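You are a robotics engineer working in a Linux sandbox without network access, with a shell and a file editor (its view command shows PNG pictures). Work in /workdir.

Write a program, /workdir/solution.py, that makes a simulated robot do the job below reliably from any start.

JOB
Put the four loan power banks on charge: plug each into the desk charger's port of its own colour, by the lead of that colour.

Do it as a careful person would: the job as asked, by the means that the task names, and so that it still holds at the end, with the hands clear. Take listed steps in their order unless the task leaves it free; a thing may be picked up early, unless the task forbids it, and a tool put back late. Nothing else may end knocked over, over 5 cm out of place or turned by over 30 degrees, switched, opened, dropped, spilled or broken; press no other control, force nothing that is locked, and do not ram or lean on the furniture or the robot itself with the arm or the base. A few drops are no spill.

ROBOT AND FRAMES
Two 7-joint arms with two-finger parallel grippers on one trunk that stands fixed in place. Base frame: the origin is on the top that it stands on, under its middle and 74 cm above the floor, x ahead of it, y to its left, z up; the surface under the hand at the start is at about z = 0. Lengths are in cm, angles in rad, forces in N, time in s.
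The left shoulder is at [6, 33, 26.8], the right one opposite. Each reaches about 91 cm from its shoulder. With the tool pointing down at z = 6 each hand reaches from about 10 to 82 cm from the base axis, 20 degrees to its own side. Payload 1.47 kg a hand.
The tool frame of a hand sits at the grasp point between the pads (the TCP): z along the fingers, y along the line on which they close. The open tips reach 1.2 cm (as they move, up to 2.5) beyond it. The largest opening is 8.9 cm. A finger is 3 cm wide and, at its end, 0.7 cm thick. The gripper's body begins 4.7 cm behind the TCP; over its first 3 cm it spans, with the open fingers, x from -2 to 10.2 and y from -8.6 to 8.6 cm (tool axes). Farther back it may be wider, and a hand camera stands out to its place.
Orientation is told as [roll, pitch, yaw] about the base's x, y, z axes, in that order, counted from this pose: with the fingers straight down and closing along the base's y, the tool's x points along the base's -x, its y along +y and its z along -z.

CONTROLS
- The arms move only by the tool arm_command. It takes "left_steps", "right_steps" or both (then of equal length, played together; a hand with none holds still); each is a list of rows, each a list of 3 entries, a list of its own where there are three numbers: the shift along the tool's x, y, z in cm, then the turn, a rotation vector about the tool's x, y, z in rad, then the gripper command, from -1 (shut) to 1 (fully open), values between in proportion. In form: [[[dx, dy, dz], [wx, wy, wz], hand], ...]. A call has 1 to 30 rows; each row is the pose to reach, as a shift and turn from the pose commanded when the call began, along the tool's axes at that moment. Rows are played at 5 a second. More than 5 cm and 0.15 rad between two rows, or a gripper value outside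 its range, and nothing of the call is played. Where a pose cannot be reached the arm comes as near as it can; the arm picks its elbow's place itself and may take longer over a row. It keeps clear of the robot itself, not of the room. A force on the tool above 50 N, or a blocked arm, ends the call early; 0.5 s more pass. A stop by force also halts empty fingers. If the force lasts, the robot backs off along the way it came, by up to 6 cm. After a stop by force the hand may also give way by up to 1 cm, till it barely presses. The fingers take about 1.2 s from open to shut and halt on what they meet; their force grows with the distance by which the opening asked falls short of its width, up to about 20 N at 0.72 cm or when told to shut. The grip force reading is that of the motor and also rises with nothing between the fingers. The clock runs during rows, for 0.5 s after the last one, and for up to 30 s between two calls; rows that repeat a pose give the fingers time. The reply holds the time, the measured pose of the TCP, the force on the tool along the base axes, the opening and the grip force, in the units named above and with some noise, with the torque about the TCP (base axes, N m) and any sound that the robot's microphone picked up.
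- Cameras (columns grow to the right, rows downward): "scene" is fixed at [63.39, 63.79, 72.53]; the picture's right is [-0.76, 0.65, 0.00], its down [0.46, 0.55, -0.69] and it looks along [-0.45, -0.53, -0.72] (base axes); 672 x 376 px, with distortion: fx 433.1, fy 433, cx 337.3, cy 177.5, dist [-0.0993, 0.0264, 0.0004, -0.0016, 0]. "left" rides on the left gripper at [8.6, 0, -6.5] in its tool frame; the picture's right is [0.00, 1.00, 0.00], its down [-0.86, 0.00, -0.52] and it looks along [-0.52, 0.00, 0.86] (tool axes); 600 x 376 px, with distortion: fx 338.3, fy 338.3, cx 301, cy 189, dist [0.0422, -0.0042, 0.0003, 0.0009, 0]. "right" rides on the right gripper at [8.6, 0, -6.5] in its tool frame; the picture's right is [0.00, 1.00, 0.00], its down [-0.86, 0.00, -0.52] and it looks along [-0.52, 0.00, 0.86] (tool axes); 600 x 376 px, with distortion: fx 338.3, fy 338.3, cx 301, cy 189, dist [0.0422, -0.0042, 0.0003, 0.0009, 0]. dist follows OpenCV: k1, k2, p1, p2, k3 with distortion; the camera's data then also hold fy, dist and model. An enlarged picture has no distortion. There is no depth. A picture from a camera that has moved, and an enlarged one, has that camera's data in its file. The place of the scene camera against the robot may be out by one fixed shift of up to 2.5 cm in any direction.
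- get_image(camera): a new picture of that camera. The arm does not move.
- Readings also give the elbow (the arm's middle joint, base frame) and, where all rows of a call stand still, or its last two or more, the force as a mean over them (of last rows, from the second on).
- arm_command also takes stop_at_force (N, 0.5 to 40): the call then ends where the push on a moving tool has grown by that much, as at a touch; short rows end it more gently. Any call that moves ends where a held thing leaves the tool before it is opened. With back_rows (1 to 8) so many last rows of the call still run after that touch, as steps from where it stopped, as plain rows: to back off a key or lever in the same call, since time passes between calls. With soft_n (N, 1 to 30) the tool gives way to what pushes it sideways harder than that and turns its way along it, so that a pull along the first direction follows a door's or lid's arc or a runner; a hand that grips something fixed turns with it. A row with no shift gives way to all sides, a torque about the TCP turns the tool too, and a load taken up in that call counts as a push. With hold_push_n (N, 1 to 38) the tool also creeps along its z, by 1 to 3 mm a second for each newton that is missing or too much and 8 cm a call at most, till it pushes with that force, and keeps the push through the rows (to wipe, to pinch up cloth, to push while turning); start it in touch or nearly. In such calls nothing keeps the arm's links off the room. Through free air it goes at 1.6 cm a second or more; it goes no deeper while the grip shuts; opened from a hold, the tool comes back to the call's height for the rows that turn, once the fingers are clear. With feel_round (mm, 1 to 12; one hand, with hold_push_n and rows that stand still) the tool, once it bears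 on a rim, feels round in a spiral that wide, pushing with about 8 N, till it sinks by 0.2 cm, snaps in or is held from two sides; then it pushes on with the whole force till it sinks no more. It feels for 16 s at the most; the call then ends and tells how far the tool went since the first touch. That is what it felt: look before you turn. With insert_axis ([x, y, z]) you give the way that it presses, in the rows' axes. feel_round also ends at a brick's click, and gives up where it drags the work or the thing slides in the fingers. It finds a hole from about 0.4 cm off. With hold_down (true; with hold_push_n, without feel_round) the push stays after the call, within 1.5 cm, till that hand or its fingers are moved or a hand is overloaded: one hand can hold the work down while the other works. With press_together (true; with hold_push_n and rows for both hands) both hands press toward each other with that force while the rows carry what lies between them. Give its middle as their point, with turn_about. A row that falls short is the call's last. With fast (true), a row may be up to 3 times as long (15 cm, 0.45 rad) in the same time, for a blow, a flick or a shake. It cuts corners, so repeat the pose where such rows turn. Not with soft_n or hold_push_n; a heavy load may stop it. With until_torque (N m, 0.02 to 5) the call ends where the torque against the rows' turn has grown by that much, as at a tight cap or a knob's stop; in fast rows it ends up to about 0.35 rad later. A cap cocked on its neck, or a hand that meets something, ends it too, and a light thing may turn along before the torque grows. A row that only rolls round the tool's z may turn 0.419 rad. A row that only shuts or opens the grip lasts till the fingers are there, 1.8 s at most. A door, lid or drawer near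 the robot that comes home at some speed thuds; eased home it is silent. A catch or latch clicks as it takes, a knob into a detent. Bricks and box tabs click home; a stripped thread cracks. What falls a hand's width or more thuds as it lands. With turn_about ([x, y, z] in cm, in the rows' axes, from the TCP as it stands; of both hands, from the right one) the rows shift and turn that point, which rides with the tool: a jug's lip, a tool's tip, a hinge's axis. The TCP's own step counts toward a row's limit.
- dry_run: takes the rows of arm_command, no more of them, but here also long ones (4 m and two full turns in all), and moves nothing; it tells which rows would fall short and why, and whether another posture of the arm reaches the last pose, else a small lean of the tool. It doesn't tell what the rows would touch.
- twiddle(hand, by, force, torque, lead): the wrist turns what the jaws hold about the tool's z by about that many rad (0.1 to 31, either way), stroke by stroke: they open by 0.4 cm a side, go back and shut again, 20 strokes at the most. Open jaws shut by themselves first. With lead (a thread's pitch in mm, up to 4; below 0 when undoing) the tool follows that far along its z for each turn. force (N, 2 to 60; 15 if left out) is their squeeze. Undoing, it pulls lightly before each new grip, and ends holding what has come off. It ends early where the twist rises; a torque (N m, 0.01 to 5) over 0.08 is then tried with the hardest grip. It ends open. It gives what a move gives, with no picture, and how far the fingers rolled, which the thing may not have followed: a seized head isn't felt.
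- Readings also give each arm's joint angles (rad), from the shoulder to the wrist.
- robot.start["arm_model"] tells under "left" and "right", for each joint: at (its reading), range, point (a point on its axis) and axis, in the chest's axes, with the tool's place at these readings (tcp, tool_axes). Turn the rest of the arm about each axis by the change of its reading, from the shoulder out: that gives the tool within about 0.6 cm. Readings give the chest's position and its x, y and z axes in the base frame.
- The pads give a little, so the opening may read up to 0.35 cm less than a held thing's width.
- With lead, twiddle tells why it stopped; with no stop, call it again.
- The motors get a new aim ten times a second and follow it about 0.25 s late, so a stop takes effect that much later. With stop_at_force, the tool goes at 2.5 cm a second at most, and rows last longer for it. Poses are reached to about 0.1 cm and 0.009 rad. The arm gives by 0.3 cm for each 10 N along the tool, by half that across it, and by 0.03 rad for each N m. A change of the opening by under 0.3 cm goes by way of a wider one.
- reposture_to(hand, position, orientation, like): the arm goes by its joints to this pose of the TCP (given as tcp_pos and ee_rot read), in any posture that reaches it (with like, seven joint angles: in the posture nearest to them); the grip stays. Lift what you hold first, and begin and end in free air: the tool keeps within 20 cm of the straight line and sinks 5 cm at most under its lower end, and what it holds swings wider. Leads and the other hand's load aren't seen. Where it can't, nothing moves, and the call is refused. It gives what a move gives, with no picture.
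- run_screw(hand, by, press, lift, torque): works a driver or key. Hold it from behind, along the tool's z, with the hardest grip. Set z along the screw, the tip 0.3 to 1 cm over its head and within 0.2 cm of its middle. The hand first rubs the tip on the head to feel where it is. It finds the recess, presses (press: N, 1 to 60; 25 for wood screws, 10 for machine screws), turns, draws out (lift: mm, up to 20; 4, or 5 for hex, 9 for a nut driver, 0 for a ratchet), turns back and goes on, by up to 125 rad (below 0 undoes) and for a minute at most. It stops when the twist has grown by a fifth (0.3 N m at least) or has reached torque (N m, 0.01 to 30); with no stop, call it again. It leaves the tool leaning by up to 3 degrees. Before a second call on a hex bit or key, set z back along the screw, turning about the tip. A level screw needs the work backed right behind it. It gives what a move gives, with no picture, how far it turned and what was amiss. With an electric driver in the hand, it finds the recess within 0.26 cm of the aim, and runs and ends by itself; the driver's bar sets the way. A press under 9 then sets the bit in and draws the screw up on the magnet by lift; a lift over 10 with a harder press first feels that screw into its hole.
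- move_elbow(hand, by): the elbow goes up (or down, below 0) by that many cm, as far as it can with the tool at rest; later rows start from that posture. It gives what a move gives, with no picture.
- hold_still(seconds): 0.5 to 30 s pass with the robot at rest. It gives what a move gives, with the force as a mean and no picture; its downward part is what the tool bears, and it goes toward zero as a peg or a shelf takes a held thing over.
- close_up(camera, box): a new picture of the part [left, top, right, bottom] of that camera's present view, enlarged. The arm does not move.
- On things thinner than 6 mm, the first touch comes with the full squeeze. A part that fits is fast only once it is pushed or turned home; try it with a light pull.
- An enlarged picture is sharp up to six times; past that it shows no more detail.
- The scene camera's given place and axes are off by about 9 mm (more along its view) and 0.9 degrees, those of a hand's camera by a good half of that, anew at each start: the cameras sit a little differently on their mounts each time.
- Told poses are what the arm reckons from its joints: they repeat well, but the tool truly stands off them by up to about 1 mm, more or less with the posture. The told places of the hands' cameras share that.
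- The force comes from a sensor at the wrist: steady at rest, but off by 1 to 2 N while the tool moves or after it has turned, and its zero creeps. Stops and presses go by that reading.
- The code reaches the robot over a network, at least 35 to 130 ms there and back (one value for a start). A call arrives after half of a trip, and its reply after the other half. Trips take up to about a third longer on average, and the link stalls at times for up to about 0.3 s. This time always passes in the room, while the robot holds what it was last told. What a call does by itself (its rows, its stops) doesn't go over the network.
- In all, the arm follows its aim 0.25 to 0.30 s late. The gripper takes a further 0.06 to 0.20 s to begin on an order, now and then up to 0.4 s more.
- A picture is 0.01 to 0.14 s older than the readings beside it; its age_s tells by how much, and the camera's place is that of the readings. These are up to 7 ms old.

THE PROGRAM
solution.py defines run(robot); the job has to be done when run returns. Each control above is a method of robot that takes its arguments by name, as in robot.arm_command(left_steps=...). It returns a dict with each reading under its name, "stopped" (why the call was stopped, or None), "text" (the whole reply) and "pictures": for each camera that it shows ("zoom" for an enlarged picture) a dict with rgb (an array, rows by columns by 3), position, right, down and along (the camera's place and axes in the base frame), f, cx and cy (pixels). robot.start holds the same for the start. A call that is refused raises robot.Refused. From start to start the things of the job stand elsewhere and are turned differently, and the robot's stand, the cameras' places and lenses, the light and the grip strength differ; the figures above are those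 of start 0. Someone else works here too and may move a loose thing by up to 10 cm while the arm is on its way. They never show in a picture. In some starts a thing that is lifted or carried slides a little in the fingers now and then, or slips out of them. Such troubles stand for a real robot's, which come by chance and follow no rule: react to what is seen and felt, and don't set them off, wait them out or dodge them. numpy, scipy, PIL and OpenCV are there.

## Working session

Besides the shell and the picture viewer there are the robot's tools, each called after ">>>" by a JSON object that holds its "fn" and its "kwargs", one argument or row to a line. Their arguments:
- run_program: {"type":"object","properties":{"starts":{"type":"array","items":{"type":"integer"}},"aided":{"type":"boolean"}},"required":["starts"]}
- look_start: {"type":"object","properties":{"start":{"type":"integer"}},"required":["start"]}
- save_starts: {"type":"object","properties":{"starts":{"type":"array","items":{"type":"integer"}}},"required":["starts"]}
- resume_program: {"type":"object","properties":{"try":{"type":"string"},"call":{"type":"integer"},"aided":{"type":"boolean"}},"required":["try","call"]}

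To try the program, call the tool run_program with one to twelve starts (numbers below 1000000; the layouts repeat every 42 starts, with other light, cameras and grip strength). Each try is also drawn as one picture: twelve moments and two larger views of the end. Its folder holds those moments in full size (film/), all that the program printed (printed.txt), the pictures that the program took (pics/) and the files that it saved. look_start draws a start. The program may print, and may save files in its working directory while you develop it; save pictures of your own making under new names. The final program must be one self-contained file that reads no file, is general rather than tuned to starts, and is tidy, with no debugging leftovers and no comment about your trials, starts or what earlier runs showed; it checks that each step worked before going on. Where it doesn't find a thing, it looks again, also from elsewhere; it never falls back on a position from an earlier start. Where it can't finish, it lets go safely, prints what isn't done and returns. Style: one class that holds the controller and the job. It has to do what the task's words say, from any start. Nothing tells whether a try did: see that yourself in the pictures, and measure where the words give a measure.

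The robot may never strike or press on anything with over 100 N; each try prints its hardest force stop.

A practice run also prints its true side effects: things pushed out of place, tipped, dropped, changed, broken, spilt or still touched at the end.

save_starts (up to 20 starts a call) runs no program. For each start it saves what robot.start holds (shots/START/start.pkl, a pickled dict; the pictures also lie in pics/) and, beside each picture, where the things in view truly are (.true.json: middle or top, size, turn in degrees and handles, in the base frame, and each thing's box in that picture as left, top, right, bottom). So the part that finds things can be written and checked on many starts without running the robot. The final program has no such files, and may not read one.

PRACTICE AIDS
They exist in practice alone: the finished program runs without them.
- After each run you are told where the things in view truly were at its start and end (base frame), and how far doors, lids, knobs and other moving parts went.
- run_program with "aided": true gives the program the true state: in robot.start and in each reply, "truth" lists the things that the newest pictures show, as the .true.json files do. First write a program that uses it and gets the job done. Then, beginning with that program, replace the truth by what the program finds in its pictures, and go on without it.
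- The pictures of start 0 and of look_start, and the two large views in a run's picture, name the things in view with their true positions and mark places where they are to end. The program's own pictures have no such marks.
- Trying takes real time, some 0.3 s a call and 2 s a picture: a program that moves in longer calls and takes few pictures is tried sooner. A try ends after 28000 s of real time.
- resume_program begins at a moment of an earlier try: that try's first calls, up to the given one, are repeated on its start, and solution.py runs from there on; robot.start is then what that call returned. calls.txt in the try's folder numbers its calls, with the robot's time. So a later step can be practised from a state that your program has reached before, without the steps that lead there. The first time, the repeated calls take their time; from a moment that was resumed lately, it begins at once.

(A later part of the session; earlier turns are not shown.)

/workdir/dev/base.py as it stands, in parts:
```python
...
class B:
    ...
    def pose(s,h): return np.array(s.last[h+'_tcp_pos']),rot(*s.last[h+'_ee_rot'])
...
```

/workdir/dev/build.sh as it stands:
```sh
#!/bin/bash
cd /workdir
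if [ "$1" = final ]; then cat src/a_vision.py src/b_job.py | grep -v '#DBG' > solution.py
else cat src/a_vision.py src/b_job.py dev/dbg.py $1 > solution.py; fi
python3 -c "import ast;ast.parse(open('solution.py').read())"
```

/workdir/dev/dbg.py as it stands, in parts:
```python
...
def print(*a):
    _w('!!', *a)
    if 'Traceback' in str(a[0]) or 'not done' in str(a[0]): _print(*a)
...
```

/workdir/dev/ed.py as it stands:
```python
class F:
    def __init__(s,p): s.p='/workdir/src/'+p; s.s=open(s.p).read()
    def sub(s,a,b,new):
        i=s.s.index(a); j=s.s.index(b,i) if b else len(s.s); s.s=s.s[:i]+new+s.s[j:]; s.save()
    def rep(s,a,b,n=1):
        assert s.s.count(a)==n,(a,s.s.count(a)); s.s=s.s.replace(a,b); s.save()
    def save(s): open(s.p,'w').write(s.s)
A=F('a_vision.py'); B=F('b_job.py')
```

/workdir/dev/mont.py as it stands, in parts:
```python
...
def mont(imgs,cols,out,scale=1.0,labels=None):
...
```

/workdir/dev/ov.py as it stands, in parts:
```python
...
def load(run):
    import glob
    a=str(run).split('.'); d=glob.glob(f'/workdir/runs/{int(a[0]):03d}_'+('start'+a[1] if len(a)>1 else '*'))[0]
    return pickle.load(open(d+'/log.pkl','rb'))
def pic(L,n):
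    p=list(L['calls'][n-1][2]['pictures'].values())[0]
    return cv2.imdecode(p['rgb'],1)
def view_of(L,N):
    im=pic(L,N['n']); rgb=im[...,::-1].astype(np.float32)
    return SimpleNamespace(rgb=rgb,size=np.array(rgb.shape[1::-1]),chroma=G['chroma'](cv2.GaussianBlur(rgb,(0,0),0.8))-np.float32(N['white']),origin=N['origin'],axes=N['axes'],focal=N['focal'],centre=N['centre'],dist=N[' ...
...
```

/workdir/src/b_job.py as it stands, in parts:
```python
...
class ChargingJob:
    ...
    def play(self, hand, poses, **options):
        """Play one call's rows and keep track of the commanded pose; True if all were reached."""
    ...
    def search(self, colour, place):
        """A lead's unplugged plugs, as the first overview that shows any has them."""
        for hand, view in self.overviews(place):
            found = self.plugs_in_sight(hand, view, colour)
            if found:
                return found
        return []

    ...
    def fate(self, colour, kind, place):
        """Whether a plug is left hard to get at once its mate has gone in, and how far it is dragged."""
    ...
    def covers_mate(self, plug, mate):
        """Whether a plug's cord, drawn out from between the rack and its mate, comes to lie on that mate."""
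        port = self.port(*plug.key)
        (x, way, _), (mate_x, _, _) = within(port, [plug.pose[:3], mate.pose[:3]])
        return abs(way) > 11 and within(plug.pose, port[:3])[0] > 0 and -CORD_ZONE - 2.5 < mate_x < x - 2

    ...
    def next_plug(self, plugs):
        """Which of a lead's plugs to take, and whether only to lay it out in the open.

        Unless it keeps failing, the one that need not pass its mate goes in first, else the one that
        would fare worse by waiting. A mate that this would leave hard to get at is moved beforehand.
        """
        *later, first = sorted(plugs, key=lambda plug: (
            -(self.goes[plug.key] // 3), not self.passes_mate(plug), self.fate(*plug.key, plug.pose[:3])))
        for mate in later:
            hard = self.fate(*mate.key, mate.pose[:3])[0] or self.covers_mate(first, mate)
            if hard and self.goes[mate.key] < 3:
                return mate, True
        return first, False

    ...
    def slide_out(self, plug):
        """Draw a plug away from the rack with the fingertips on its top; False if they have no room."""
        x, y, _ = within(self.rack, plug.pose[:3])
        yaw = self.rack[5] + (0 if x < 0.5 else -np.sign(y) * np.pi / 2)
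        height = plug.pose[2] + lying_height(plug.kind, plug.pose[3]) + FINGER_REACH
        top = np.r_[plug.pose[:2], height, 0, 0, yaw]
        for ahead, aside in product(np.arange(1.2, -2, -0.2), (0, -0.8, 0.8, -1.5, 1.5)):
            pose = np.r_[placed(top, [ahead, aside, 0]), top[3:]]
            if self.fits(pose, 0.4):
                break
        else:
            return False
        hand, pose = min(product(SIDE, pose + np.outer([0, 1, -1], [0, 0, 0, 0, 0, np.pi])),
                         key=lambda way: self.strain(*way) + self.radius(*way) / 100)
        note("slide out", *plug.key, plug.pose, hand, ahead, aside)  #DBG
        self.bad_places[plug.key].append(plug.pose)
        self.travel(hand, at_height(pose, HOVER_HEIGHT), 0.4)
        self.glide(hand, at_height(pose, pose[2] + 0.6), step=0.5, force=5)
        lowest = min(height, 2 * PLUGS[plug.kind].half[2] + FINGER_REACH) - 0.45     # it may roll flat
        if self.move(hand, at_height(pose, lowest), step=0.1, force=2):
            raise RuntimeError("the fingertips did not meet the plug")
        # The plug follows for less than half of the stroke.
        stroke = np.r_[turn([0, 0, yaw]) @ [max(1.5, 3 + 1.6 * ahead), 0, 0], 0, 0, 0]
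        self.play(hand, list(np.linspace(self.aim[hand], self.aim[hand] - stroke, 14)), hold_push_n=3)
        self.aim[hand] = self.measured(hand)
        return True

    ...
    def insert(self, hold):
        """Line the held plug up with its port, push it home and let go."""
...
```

View /workdir/v/t.png

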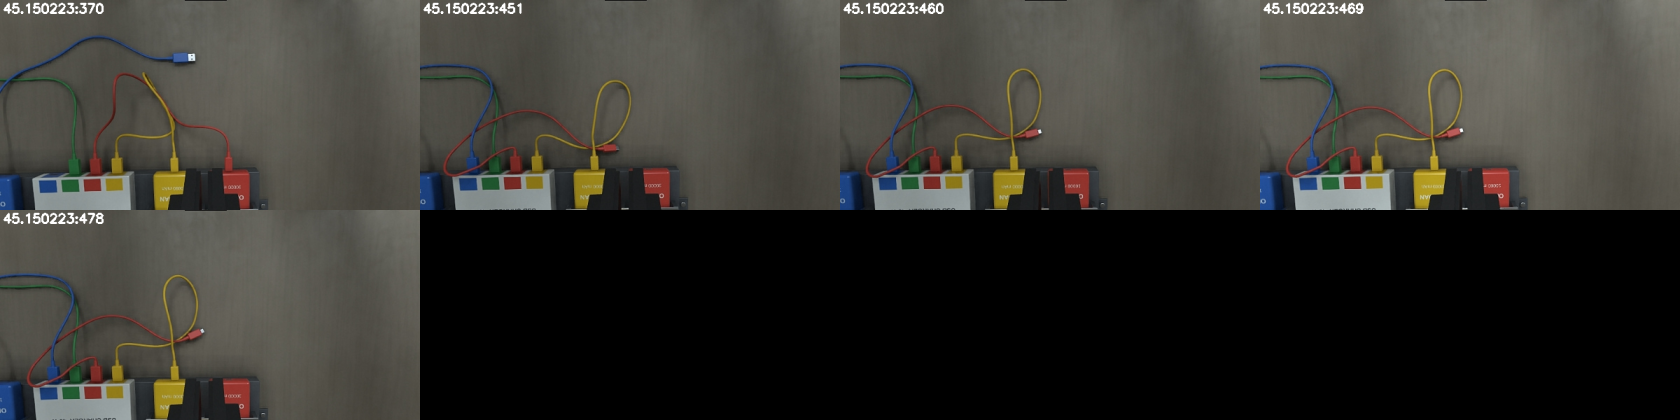

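```bash
cd /workdir && cat > dev/f_standoff.py <<'E'
import sys,glob; sys.path.insert(0,'/workdir/dev')
from ov import *
out=[];ims=[];names=[]
for d in sorted(glob.glob('/workdir/runs/0*/log.pkl')):
    run=d.split('/')[3]
    if int(run[:3])<21: continue
    L=pickle.load(open(d,'rb'))
    if not isinstance(L,dict): continue
    for N in L['notes']:
        if N['args'][0]!='hold': continue
        k=N['n']-1
        while L['calls'][k][0]!='arm_command': k-=1
        c=L['calls'][k]; hand='left' if 'left_steps' in c[1] else 'right'
        if len(c[1][hand+'_steps'])<6: continue
        f=np.array(c[2][hand+'_force']); out.append(np.linalg.norm(f))
        if out[-1]>1.5: print(run,N['n'],N['args'][1:3],f); ims.append(view_of(L,N)[1]); names.append(f'{run} {N["n"]}')
print(len(out),np.percentile(out,[50,90,99,99.7]))
mont(ims[-12:],4,'/workdir/v/t.png',0.6,names[-12:])
E
python3 dev/f_standoff.py
```

```text
021_start10 221 ('yellow', 'wide') [-0.5  2.2 -3.1]
021_start10 279 ('green', 'wide') [-0.4  1.3 -1.5]
021_start2 130 ('yellow', 'wide') [-1.1  0.9  0.9]
021_start2 155 ('yellow', 'small') [-0.9  0.8  1. ]
021_start22 73 ('red', 'small') [-0.2  3.8 -0.7]
021_start22 101 ('red', 'wide') [-0.4  4.6 -1.1]
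021_start22 245 ('yellow', 'wide') [-0.5  4.5 -0.9]
021_start22 362 ('blue', 'small') [-0.4  3.1 -0.7]
021_start35 71 ('red', 'small') [-0.5  1.5 -2.1]
021_start35 99 ('red', 'wide') [-0.2  1.5 -1.4]
021_start35 128 ('yellow', 'wide') [ 0.5 -1.7  1.3]
021_start35 154 ('yellow', 'small') [ 0.7 -2.1  2.1]
021_start35 391 ('blue', 'small') [-0.9  1.5 -1.7]
021_start39 127 ('yellow', 'wide') [-0.1  0.4 -2.1]
021_start39 152 ('yellow', 'small') [-0.1  0.  -1.6]
021_start5 73 ('red', 'small') [ 1.4 -1.1 -1.2]
021_start5 128 ('red', 'wide') [ 1.9 -1.2 -1.5]
022_start48 126 ('yellow', 'wide') [ 0.9 -2.3  1.5]
022_start48 154 ('yellow', 'small') [ 1.  -2.   1.5]
022_start54 130 ('yellow', 'small') [-0.8 -2.1  4.4]
022_start54 158 ('yellow', 'wide') [-1.1 -1.8  2.8]
022_start54 242 ('green', 'small') [ 0.4  0.7 -2.2]
022_start54 270 ('green', 'wide') [-0.5 -1.5  3.3]
022_start61 71 ('red', 'small') [1.1 1.5 0.7]
022_start61 125 ('yellow', 'small') [ 0.1 -2.5 -0.7]
022_start61 153 ('yellow', 'wide') [ 0.3 -1.6 -0.1]
022_start61 466 ('blue', 'small') [-1.7 18.4  1.2]
022_start62 70 ('red', 'small') [ 3.3 -2.7  1.6]
022_start62 95 ('red', 'wide') [ 3.7 -2.7  1.6]
022_start62 314 ('blue', 'small') [ 4.4 -3.2  1.8]
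022_start68 129 ('yellow', 'small') [ 0.4 -4.6  0.7]
022_start68 157 ('yellow', 'wide') [ 0.7 -1.1  1. ]
022_start72 74 ('red', 'small') [ 0.5  1.8 -1.1]
022_start72 102 ('red', 'wide') [ 0.4  1.9 -1.3]
022_start72 131 ('yellow', 'small') [ 1.1 -0.1  1.9]
022_start74 376 ('blue', 'small') [-0.6 -0.2  2. ]
023_start61 71 ('red', 'small') [0.9 1.2 0.4]
023_start61 96 ('red', 'wide') [0.7 1.  1. ]
023_start61 125 ('yellow', 'small') [ 0.1 -2.  -0.5]
023_start61 153 ('yellow', 'wide') [ 0.2 -1.8 -0.4]
023_start61 236 ('green', 'small') [-0.1 -1.8 -0.6]
023_start61 507 ('blue', 'small') [0.9 1.6 1.4]
023_start72 74 ('red', 'small') [ 0.6  1.8 -1.2]
023_start72 102 ('red', 'wide') [ 0.5  2.  -1. ]
023_start72 131 ('yellow', 'small') [0.9 0.2 1.9]
023_start72 159 ('yellow', 'wide') [0.9 0.  1.4]
023_start72 335 ('blue', 'wide') [ 0.7  3.3 -1.7]
023_start76 180 ('yellow', 'wide') [-1.2  0.7 -2.8]
023_start76 205 ('yellow', 'small') [-1.2  0.9 -2.7]
023_start76 290 ('green', 'wide') [-1.   0.7 -2.1]
023_start79 73 ('yellow', 'small') [ 1.7 -0.6 -2.7]
023_start79 108 ('yellow', 'wide') [ 1.7 -0.7 -2.5]
023_start79 139 ('red', 'wide') [-0.7  1.   1.3]
023_start79 263 ('green', 'small') [ 1.7 -0.7 -2.2]
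023_start80 69 ('red', 'small') [-1.7  1.7 -2.9]
023_start80 124 ('red', 'wide') [-2.   1.7 -3.9]
023_start80 153 ('yellow', 'small') [ 1.2 -1.   2. ]
023_start80 351 ('blue', 'wide') [-1.1  1.1 -2.8]
023_start82 73 ('red', 'small') [ 1.9 -0.9 -0.3]
023_start82 101 ('red', 'wide') [ 1.1 -1.5 -0.6]
023_start82 159 ('yellow', 'wide') [-0.9 -1.1 -2.5]
023_start82 243 ('green', 'wide') [-0.3 -0.9 -1.7]
023_start82 329 ('blue', 'wide') [ 1.1 -1.1  0.1]
023_start83 188 ('yellow', 'wide') [-0.1 -1.3 -0.8]
023_start84 72 ('red', 'small') [2.7 3.7 2. ]
023_start84 97 ('red', 'wide') [2.5 3.3 1.5]
024_start103 71 ('red', 'small') [1.2 0.9 0.7]
024_start103 125 ('yellow', 'small') [ 0.4 -0.3 -1.7]
024_start103 235 ('green', 'small') [ 0.9 -0.1 -1.4]
024_start105 73 ('red', 'small') [4.6 2.8 3.3]
024_start105 98 ('red', 'wide') [4.6 2.5 3.4]
024_start105 127 ('yellow', 'small') [-0.3  0.7  2.5]
024_start105 166 ('yellow', 'wide') [-0.1  0.9  2.8]
024_start105 252 ('green', 'small') [0.  0.5 1.8]
024_start105 334 ('blue', 'wide') [3.8 2.4 3. ]
024_start112 160 ('yellow', 'small') [0.4 0.3 2.8]
024_start112 189 ('yellow', 'wide') [0.4 0.5 3.5]
024_start112 244 ('green', 'wide') [-0.2 -0.1 -1.5]
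024_start112 269 ('green', 'small') [0.4 0.1 3.2]
024_start113 176 ('yellow', 'wide') [-1.5  0.6 -0.2]
024_start113 381 ('blue', 'wide') [-1.   0.9 -0.8]
024_start46 129 ('yellow', 'wide') [ 0.2 -2.5 -3.2]
024_start46 187 ('green', 'wide') [ 0.2 -0.8 -1.4]
024_start46 215 ('green', 'small') [-0.1 -2.5 -2.9]
024_start85 98 ('red', 'small') [-1.1  0.3 -1.8]
024_start87 167 ('yellow', 'small') [ 0.3  0.5 -1.4]
024_start91 73 ('red', 'small') [ 2.1 -0.6 -0.7]
024_start91 101 ('red', 'wide') [ 1.6 -0.6 -0.6]
024_start91 327 ('blue', 'wide') [ 2.3 -0.7 -0.4]
024_start92 66 ('red', 'small') [ 2.  -1.9  0.1]
024_start92 219 ('green', 'wide') [ 1.3 -1.1 -0.3]
024_start92 330 ('blue', 'wide') [ 2.8 -3.   0.6]
024_start93 71 ('red', 'small') [-2.4  1.4 -0.6]
024_start93 211 ('yellow', 'small') [ 1.4 -0.7  0. ]
024_start93 408 ('blue', 'wide') [-2.1  1.1 -0.4]
024_start95 231 ('green', 'small') [-0.9 -1.2 -1.1]
025_start128 190 ('yellow', 'wide') [ 2.  -1.7  1.2]
025_start128 379 ('green', 'small') [ 1.9 -1.6  0.7]
025_start136 71 ('red', 'small') [ 0.8 -2.7 -2.1]
025_start136 99 ('red', 'wide') [ 0.3 -2.4 -1.7]
025_start136 359 ('blue', 'wide') [ 1.  -2.3 -1.5]
025_start148 152 ('red', 'wide') [-0.1  1.1  3.6]
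025_start148 516 ('red', 'small') [-0.4  0.7  2.8]
025_start148 710 ('blue', 'wide') [-0.1  0.6  1.8]
025_start165 91 ('red', 'wide') [-1.8  1.8  1.2]
025_start165 144 ('red', 'small') [-1.9  2.1  1.7]
025_start165 456 ('blue', 'wide') [-1.7  1.   1.3]
027_start150223 442 ('green', 'small') [-1.3  1.1 -0.9]
027_start286647 127 ('yellow', 'wide') [-0.1 -2.6 -3.2]
027_start286647 153 ('yellow', 'small') [ 0.  -1.9 -2.2]
027_start286647 235 ('green', 'small') [ 0.1 -1.9 -2.4]
027_start48302 475 ('blue', 'wide') [-0.4  1.5  1.6]
027_start530071 100 ('red', 'small') [-6.4  3.7  1.2]
027_start530071 158 ('red', 'wide') [-2.3  1.4  0.6]
027_start530071 384 ('blue', 'wide') [-6.9  4.1  1.4]
027_start771204 71 ('red', 'small') [ 1.3  1.6 -0.9]
027_start771204 99 ('red', 'wide') [ 1.5  1.8 -1.4]
027_start771204 278 ('blue', 'wide') [ 0.6  2.  -0.4]
027_start864209 69 ('red', 'small') [ 2.3 -0.7  1.7]
027_start864209 302 ('blue', 'wide') [ 3.1 -1.3  2.5]
037_start315 128 ('yellow', 'small') [-0.5 -4.   4.5]
037_start315 167 ('yellow', 'wide') [-0.4 -4.2  5.1]
037_start315 224 ('green', 'wide') [ 0.  -1.4  1.3]
037_start315 250 ('green', 'small') [-0.5 -3.1  3.7]
037_start345 71 ('red', 'small') [ 1.3 -1.2 -1.4]
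037_start345 358 ('blue', 'wide') [ 0.8 -1.  -1.3]
037_start361 300 ('blue', 'wide') [-0.2  1.2 -1.1]
037_start369 345 ('blue', 'wide') [0.5 1.4 0.5]
037_start449 217 ('yellow', 'wide') [-0.3  1.4  0.9]
037_start48302 353 ('blue', 'wide') [-0.2  1.1  1.2]
038_start326 69 ('red', 'small') [0.2 1.8 0. ]
038_start326 248 ('green', 'small') [-0.8  0.  -1.3]
038_start357 74 ('red', 'small') [3.7 3.7 3.5]
038_start357 100 ('red', 'wide') [3.2 3.7 3.2]
038_start357 375 ('blue', 'wide') [3.  2.9 2.7]
038_start375 129 ('yellow', 'wide') [ 1.2 -1.3 -0.4]
038_start421 96 ('red', 'small') [-1.7 -1.1  0.5]
038_start421 331 ('blue', 'wide') [-1.5 -1.1  0.4]
038_start439 71 ('red', 'small') [ 0.  -0.7 -1.8]
038_start439 97 ('red', 'wide') [ 0.  -0.3 -1.6]
038_start439 335 ('blue', 'wide') [ 0.7 -0.6 -1.7]
039_start342 74 ('red', 'small') [ 0.8 -1.5  1. ]
039_start342 99 ('red', 'wide') [ 0.8 -2.5  1.7]
039_start342 295 ('blue', 'wide') [ 0.7 -1.7  1.4]
039_start357 73 ('red', 'small') [3.6 3.8 3.5]
039_start357 98 ('red', 'wide') [3.1 3.5 3.5]
039_start357 127 ('yellow', 'small') [ 0.4 -1.2  0.9]
039_start357 334 ('blue', 'wide') [3.2 3.4 2.9]
039_start381 71 ('red', 'small') [-2.  -3.3 -2.3]
039_start381 99 ('red', 'wide') [-2.3 -3.1 -2.5]
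039_start381 335 ('blue', 'wide') [-2.  -2.9 -2.3]
039_start387 71 ('red', 'small') [0.2 1.6 0. ]
039_start388 71 ('red', 'small') [-0.7  1.4  0.7]
039_start388 168 ('yellow', 'wide') [ 0.5  1.3 -1. ]
039_start388 250 ('green', 'small') [ 1.7 -2.7  0.6]
039_start388 336 ('blue', 'wide') [-0.9  1.2  0.9]
039_start403 76 ('yellow', 'small') [ 1.2 -2.3  1.1]
039_start403 104 ('yellow', 'wide') [ 0.7 -1.5  0.8]
039_start403 217 ('green', 'small') [ 0.5 -1.3  1.1]
039_start428 316 ('blue', 'wide') [-0.3 -0.2 -2. ]
039_start437 295 ('blue', 'wide') [ 1.  -1.7  1.3]
041_start123512 97 ('red', 'wide') [-1.2 -0.6 -1.1]
041_start219928 71 ('red', 'small') [ 0.8  1.3 -0.5]
041_start219928 99 ('red', 'wide') [ 0.5  1.5 -0.3]
041_start219928 323 ('blue', 'wide') [ 0.7  1.4 -0.2]
041_start316724 73 ('red', 'small') [ 0.4 -0.7  2. ]
041_start316724 131 ('yellow', 'wide') [-1.5 -0.3 -0.6]
041_start316724 236 ('green', 'small') [-1.6 -0.4 -0.4]
041_start316724 322 ('blue', 'wide') [ 0.6 -0.8  2.6]
041_start3973 73 ('yellow', 'small') [2.4 1.8 3.1]
041_start3973 101 ('yellow', 'wide') [2.4 2.  3. ]
041_start3973 155 ('red', 'wide') [ 0.4  2.  -0.4]
041_start3973 213 ('green', 'small') [1.5 1.8 2.6]
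041_start3973 299 ('blue', 'wide') [ 0.2  2.  -0.5]
041_start442278 128 ('yellow', 'small') [-2.1  0.1  0.5]
041_start442278 156 ('yellow', 'wide') [-2.1  0.3  0.5]
041_start442278 213 ('green', 'small') [-1.5  0.7  0.5]
041_start654074 66 ('red', 'small') [-1.9 -0.6  1.1]
041_start654074 317 ('blue', 'wide') [-3.  -0.9  2.1]
041_start754596 130 ('yellow', 'small') [ 0.3 -0.4  1.6]
041_start754596 158 ('yellow', 'wide') [ 0.9 -0.7  1.9]
041_start754596 325 ('blue', 'wide') [ 1.7 -1.   0.4]
042_start128 135 ('yellow', 'wide') [ 1.7 -1.7  0.6]
042_start128 163 ('yellow', 'small') [ 2.3 -1.8  0.8]
042_start128 244 ('green', 'small') [ 2.2 -1.7  1. ]
042_start2 134 ('yellow', 'wide') [-0.9  1.3  1.1]
042_start2 160 ('yellow', 'small') [-0.9  1.   1. ]
042_start316724 75 ('red', 'small') [ 0.6 -0.5  2.2]
042_start316724 104 ('red', 'wide') [ 0.  -0.7  2.2]
042_start316724 135 ('yellow', 'wide') [-1.4 -0.7 -0.9]
042_start316724 245 ('green', 'small') [-1.5 -0.4 -0.8]
042_start316724 333 ('blue', 'wide') [ 0.9 -0.8  2.5]
042_start44 135 ('yellow', 'wide') [-0.4  0.7  1.7]
042_start44 244 ('green', 'small') [0.3 0.7 1.8]
042_start48302 75 ('red', 'small') [-0.2  1.   1.2]
042_start61 72 ('red', 'small') [0.7 1.1 0.8]
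042_start61 98 ('red', 'wide') [0.7 1.1 0.8]
042_start61 128 ('yellow', 'small') [ 0.4 -2.3 -0.6]
042_start61 157 ('yellow', 'wide') [ 0.2 -1.6 -0.6]
042_start61 243 ('green', 'small') [ 0.  -1.9 -0.4]
042_start86 135 ('yellow', 'wide') [ 3.9  0.2 -0.1]
042_start86 163 ('yellow', 'small') [3.3 0.  0. ]
042_start86 244 ('green', 'small') [ 3.4  0.1 -0.3]
043_start150223 213 ('red', 'wide') [-0.9  1.  -0.7]
043_start150223 373 ('green', 'small') [-1.3  0.7 -1.2]
043_start160 73 ('red', 'small') [-2.5 -0.6  3.3]
043_start160 148 ('red', 'wide') [-1.8 -0.6  2. ]
043_start160 376 ('blue', 'wide') [-2.2 -0.6  2.9]
043_start168160 73 ('red', 'small') [-3.2 -0.2 -0.2]
043_start168160 469 ('blue', 'wide') [-2.7 -0.1 -0.1]
043_start34 72 ('red', 'small') [-0.5 -1.5 -0.4]
043_start34 220 ('yellow', 'wide') [ 0.5 -0.8  2.9]
043_start34 246 ('yellow', 'small') [ 0.5 -0.8  2.8]
043_start34 329 ('green', 'small') [ 0.3 -0.8  2.7]
043_start42034 72 ('red', 'small') [-2.7  2.2  0.8]
043_start42034 377 ('blue', 'wide') [-2.1  1.7  0.6]
043_start76 353 ('yellow', 'wide') [-1.2  1.  -3. ]
043_start76 379 ('yellow', 'small') [-1.   1.  -2.9]
043_start76 462 ('green', 'small') [-1.3  1.2 -2.7]
043_start76 654 ('red', 'wide') [-1.8  1.6 -4.5]
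044_start150223 190 ('yellow', 'wide') [-1.2  0.9 -0.8]
044_start150223 275 ('green', 'small') [-1.3  1.  -1. ]
044_start387 72 ('red', 'wide') [0.3 1.8 0.1]
044_start387 106 ('red', 'small') [-0.3  1.6 -0.4]
044_start449 190 ('yellow', 'wide') [-0.3  1.4  1. ]
044_start449 301 ('green', 'small') [-0.1  1.6  0.8]
044_start46 226 ('green', 'small') [ 0.4 -2.5 -3. ]
044_start55 133 ('yellow', 'small') [-2.   1.2  0.2]
044_start55 162 ('yellow', 'wide') [-1.8  1.1  0.5]
044_start55 218 ('green', 'small') [-1.4  1.1  0.3]
044_start76 171 ('yellow', 'wide') [-1.3  1.  -3.1]
044_start76 197 ('yellow', 'small') [-1.5  0.6 -2.8]
044_start76 280 ('green', 'small') [-1.2  0.8 -2.9]
044_start9 72 ('red', 'wide') [-10.7   3.1   2.6]
044_start9 133 ('red', 'small') [-9.4  3.4  2.4]
044_start9 164 ('yellow', 'wide') [-1.4 -1.9 -1.5]
044_start9 193 ('yellow', 'small') [-1.3 -1.7 -1.4]
044_start9 303 ('green', 'small') [-0.9 -1.1 -1.2]
044_start9 362 ('blue', 'small') [-1.5  0.6  0.3]
044_start9 391 ('blue', 'wide') [-8.8  2.9  2.2]
045_start150223 218 ('yellow', 'wide') [-1.3  0.8 -0.8]
045_start150223 302 ('green', 'small') [-1.6  1.2 -0.7]
045_start150223 390 ('blue', 'wide') [-0.3  3.1 -0.1]
045_start387 442 ('blue', 'wide') [0.1 1.5 0.1]
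045_start46 129 ('red', 'wide') [ 0.  -3.3 -3.7]
045_start46 220 ('green', 'wide') [-0.2 -1.1 -1.2]
045_start46 249 ('green', 'small') [ 0.  -2.3 -2.9]
045_start55 190 ('yellow', 'wide') [-1.9  1.2  0.5]
045_start55 246 ('green', 'small') [-2.   0.8  0.2]
045_start76 158 ('yellow', 'wide') [-1.2  0.8 -2.9]
045_start76 184 ('yellow', 'small') [-1.4  1.1 -2.8]
045_start76 267 ('green', 'small') [-1.4  1.2 -3.5]
045_start9 99 ('red', 'small') [-10.1   3.3   2.5]
045_start9 129 ('red', 'wide') [-2.1 -1.9 -1.8]
045_start9 160 ('yellow', 'wide') [-1.6 -1.8 -1.3]
045_start9 189 ('yellow', 'small') [-1.  -1.3 -1.2]
045_start9 353 ('green', 'small') [-1.  -1.1 -0.9]
045_start9 441 ('blue', 'wide') [-8.5  3.2  2.2]
1184 [0.704 2.593 6.252 9.865]
```

View /workdir/v/t.png

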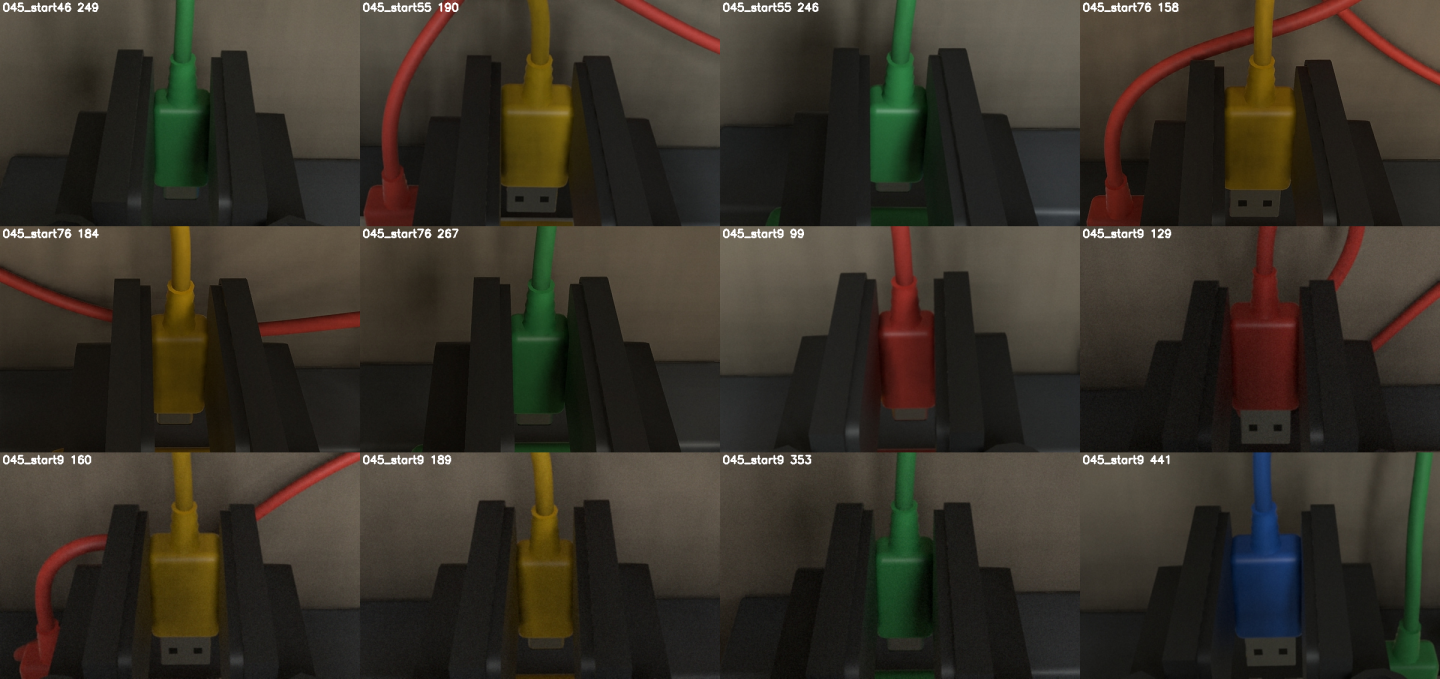

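```bash
cd /workdir && python3 - <<'E'
import sys; sys.path.insert(0,'dev')
from ov import *
L=load('45.150223'); M=load('45.31'); K=load('44.31')
g=lambda L:[i+1 for i,c in enumerate(L['calls']) if c[0]=='get_image']
print(g(L),g(M),g(K))
items=[(L,389),(L,392),(L,370),(L,g(L)[-11]),(M,g(M)[-1]),(K,g(K)[-1])]
mont([cv2.resize(pic(a,n),(600,376)) for a,n in items],3,'v/t.png',0.9,[str(n) for a,n in items])
E
```

```text
[17, 20, 43, 46, 53, 80, 107, 137, 166, 198, 227, 254, 285, 312, 339, 370, 451, 460, 469, 478, 504] [17, 20, 43, 46, 53, 80, 110, 139, 170, 199, 226, 257, 284, 311, 343] [17, 20, 43, 46, 53, 83, 112, 143, 173, 200, 231, 258, 285, 316]
```

View /workdir/v/t.png

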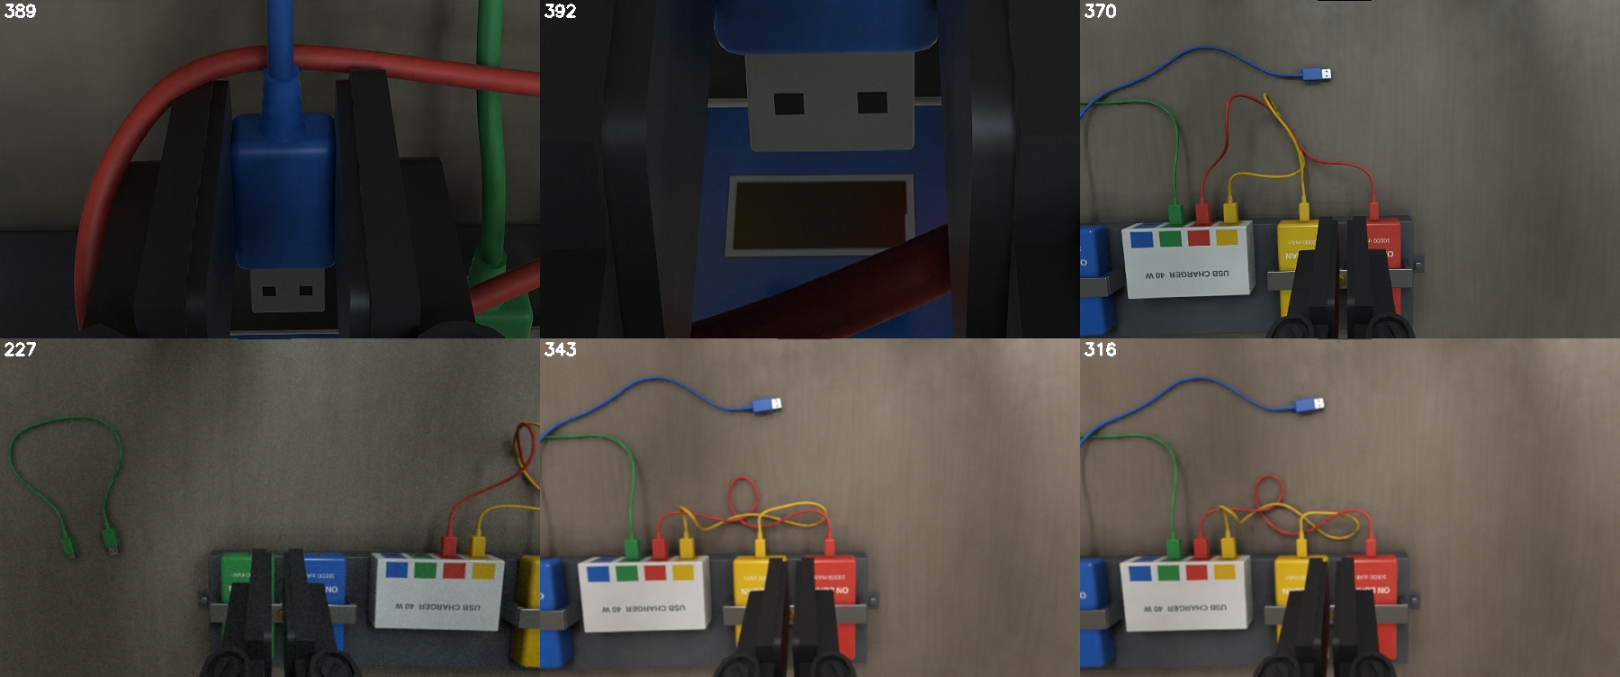

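```bash
cd /workdir && PYTHONPATH=dev python3 - <<'E'
from ed import *
B.rep('''            hard = self.fate(*mate.key, mate.pose[:3])[0] or self.covers_mate(first, mate)
            if hard and self.goes[mate.key] < 3:
''','''            hard, goes = self.fate(*mate.key, mate.pose[:3])[0], self.goes[mate.key]
            if hard and goes < 3 or self.covers_mate(first, mate) and not goes:
''')
B.rep('''        self.play(hand, list(np.linspace(self.aim[hand], self.aim[hand] - stroke, 14)), hold_push_n=3)
''','''        poses = list(np.linspace(self.aim[hand], self.aim[hand] - stroke, 14))
        self.play(hand, poses, hold_push_n=3, stop_at_force=12)
''')
E
dev/build.sh; python3 - <<'E'
import glob,re
last={}
for d in sorted(glob.glob('/workdir/runs/0*')):
    r=int(d.split('/')[-1][:3]); 
    if r in range(29,37): continue
    last[int(re.search(r'start(\d+)',d).group(1))%42]=r
print(sorted(last.items(),key=lambda x:x[1]))
print([(n,n%42) for n in (418124, 580823, 403792, 698153, 585490, 830193, 61626, 8209, 515966, 866109, 635967, 521639, 260233, 468987, 455482, 47031, 433603, 119358, 185101, 63446, 383231, 61413, 546853, 58408)])
E
```

```text
[(12, 22), (36, 23), (5, 25), (11, 26), (20, 26), (41, 26), (38, 27), (7, 37), (14, 37), (1, 38), (33, 38), (15, 38), (3, 39), (21, 39), (10, 39), (23, 39), (40, 39), (28, 40), (35, 40), (39, 40), (26, 40), (27, 40), (37, 40), (0, 41), (16, 41), (8, 41), (22, 41), (6, 41), (24, 41), (17, 41), (18, 41), (25, 41), (30, 41), (32, 41), (2, 42), (19, 42), (29, 44), (31, 45), (4, 45), (9, 45), (13, 45), (34, 45)]
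[(418124, 14), (580823, 5), (403792, 4), (698153, 29), (585490, 10), (830193, 21), (61626, 12), (8209, 19), (515966, 38), (866109, 27), (635967, 3), (521639, 41), (260233, 1), (468987, 15), (455482, 34), (47031, 33), (433603, 37), (119358, 36), (185101, 7), (63446, 26), (383231, 23), (61413, 9), (546853, 13), (58408, 28)]
```

```bash
cd /workdir && python3 - <<'E'
import random
random.seed(77)
for g in ([12,36,5,11,20,41,38,7,14,1,33,29],[15,3,21,10,23,40,28,35,39,26,27,37],[0,16,8,22,6,24,17,18,25,30,32,31]):
    print([random.randrange(200,23000)*42+l for l in g])
E
```

```text
[356214, 456954, 279935, 339371, 274196, 166781, 410714, 663817, 776216, 849745, 335697, 208601]
[773445, 876333, 918267, 697378, 11741, 393706, 47446, 692615, 246075, 271598, 706593, 543181]
[260064, 464620, 450836, 169828, 128358, 766692, 366719, 743292, 654763, 290502, 318896, 272233]
```

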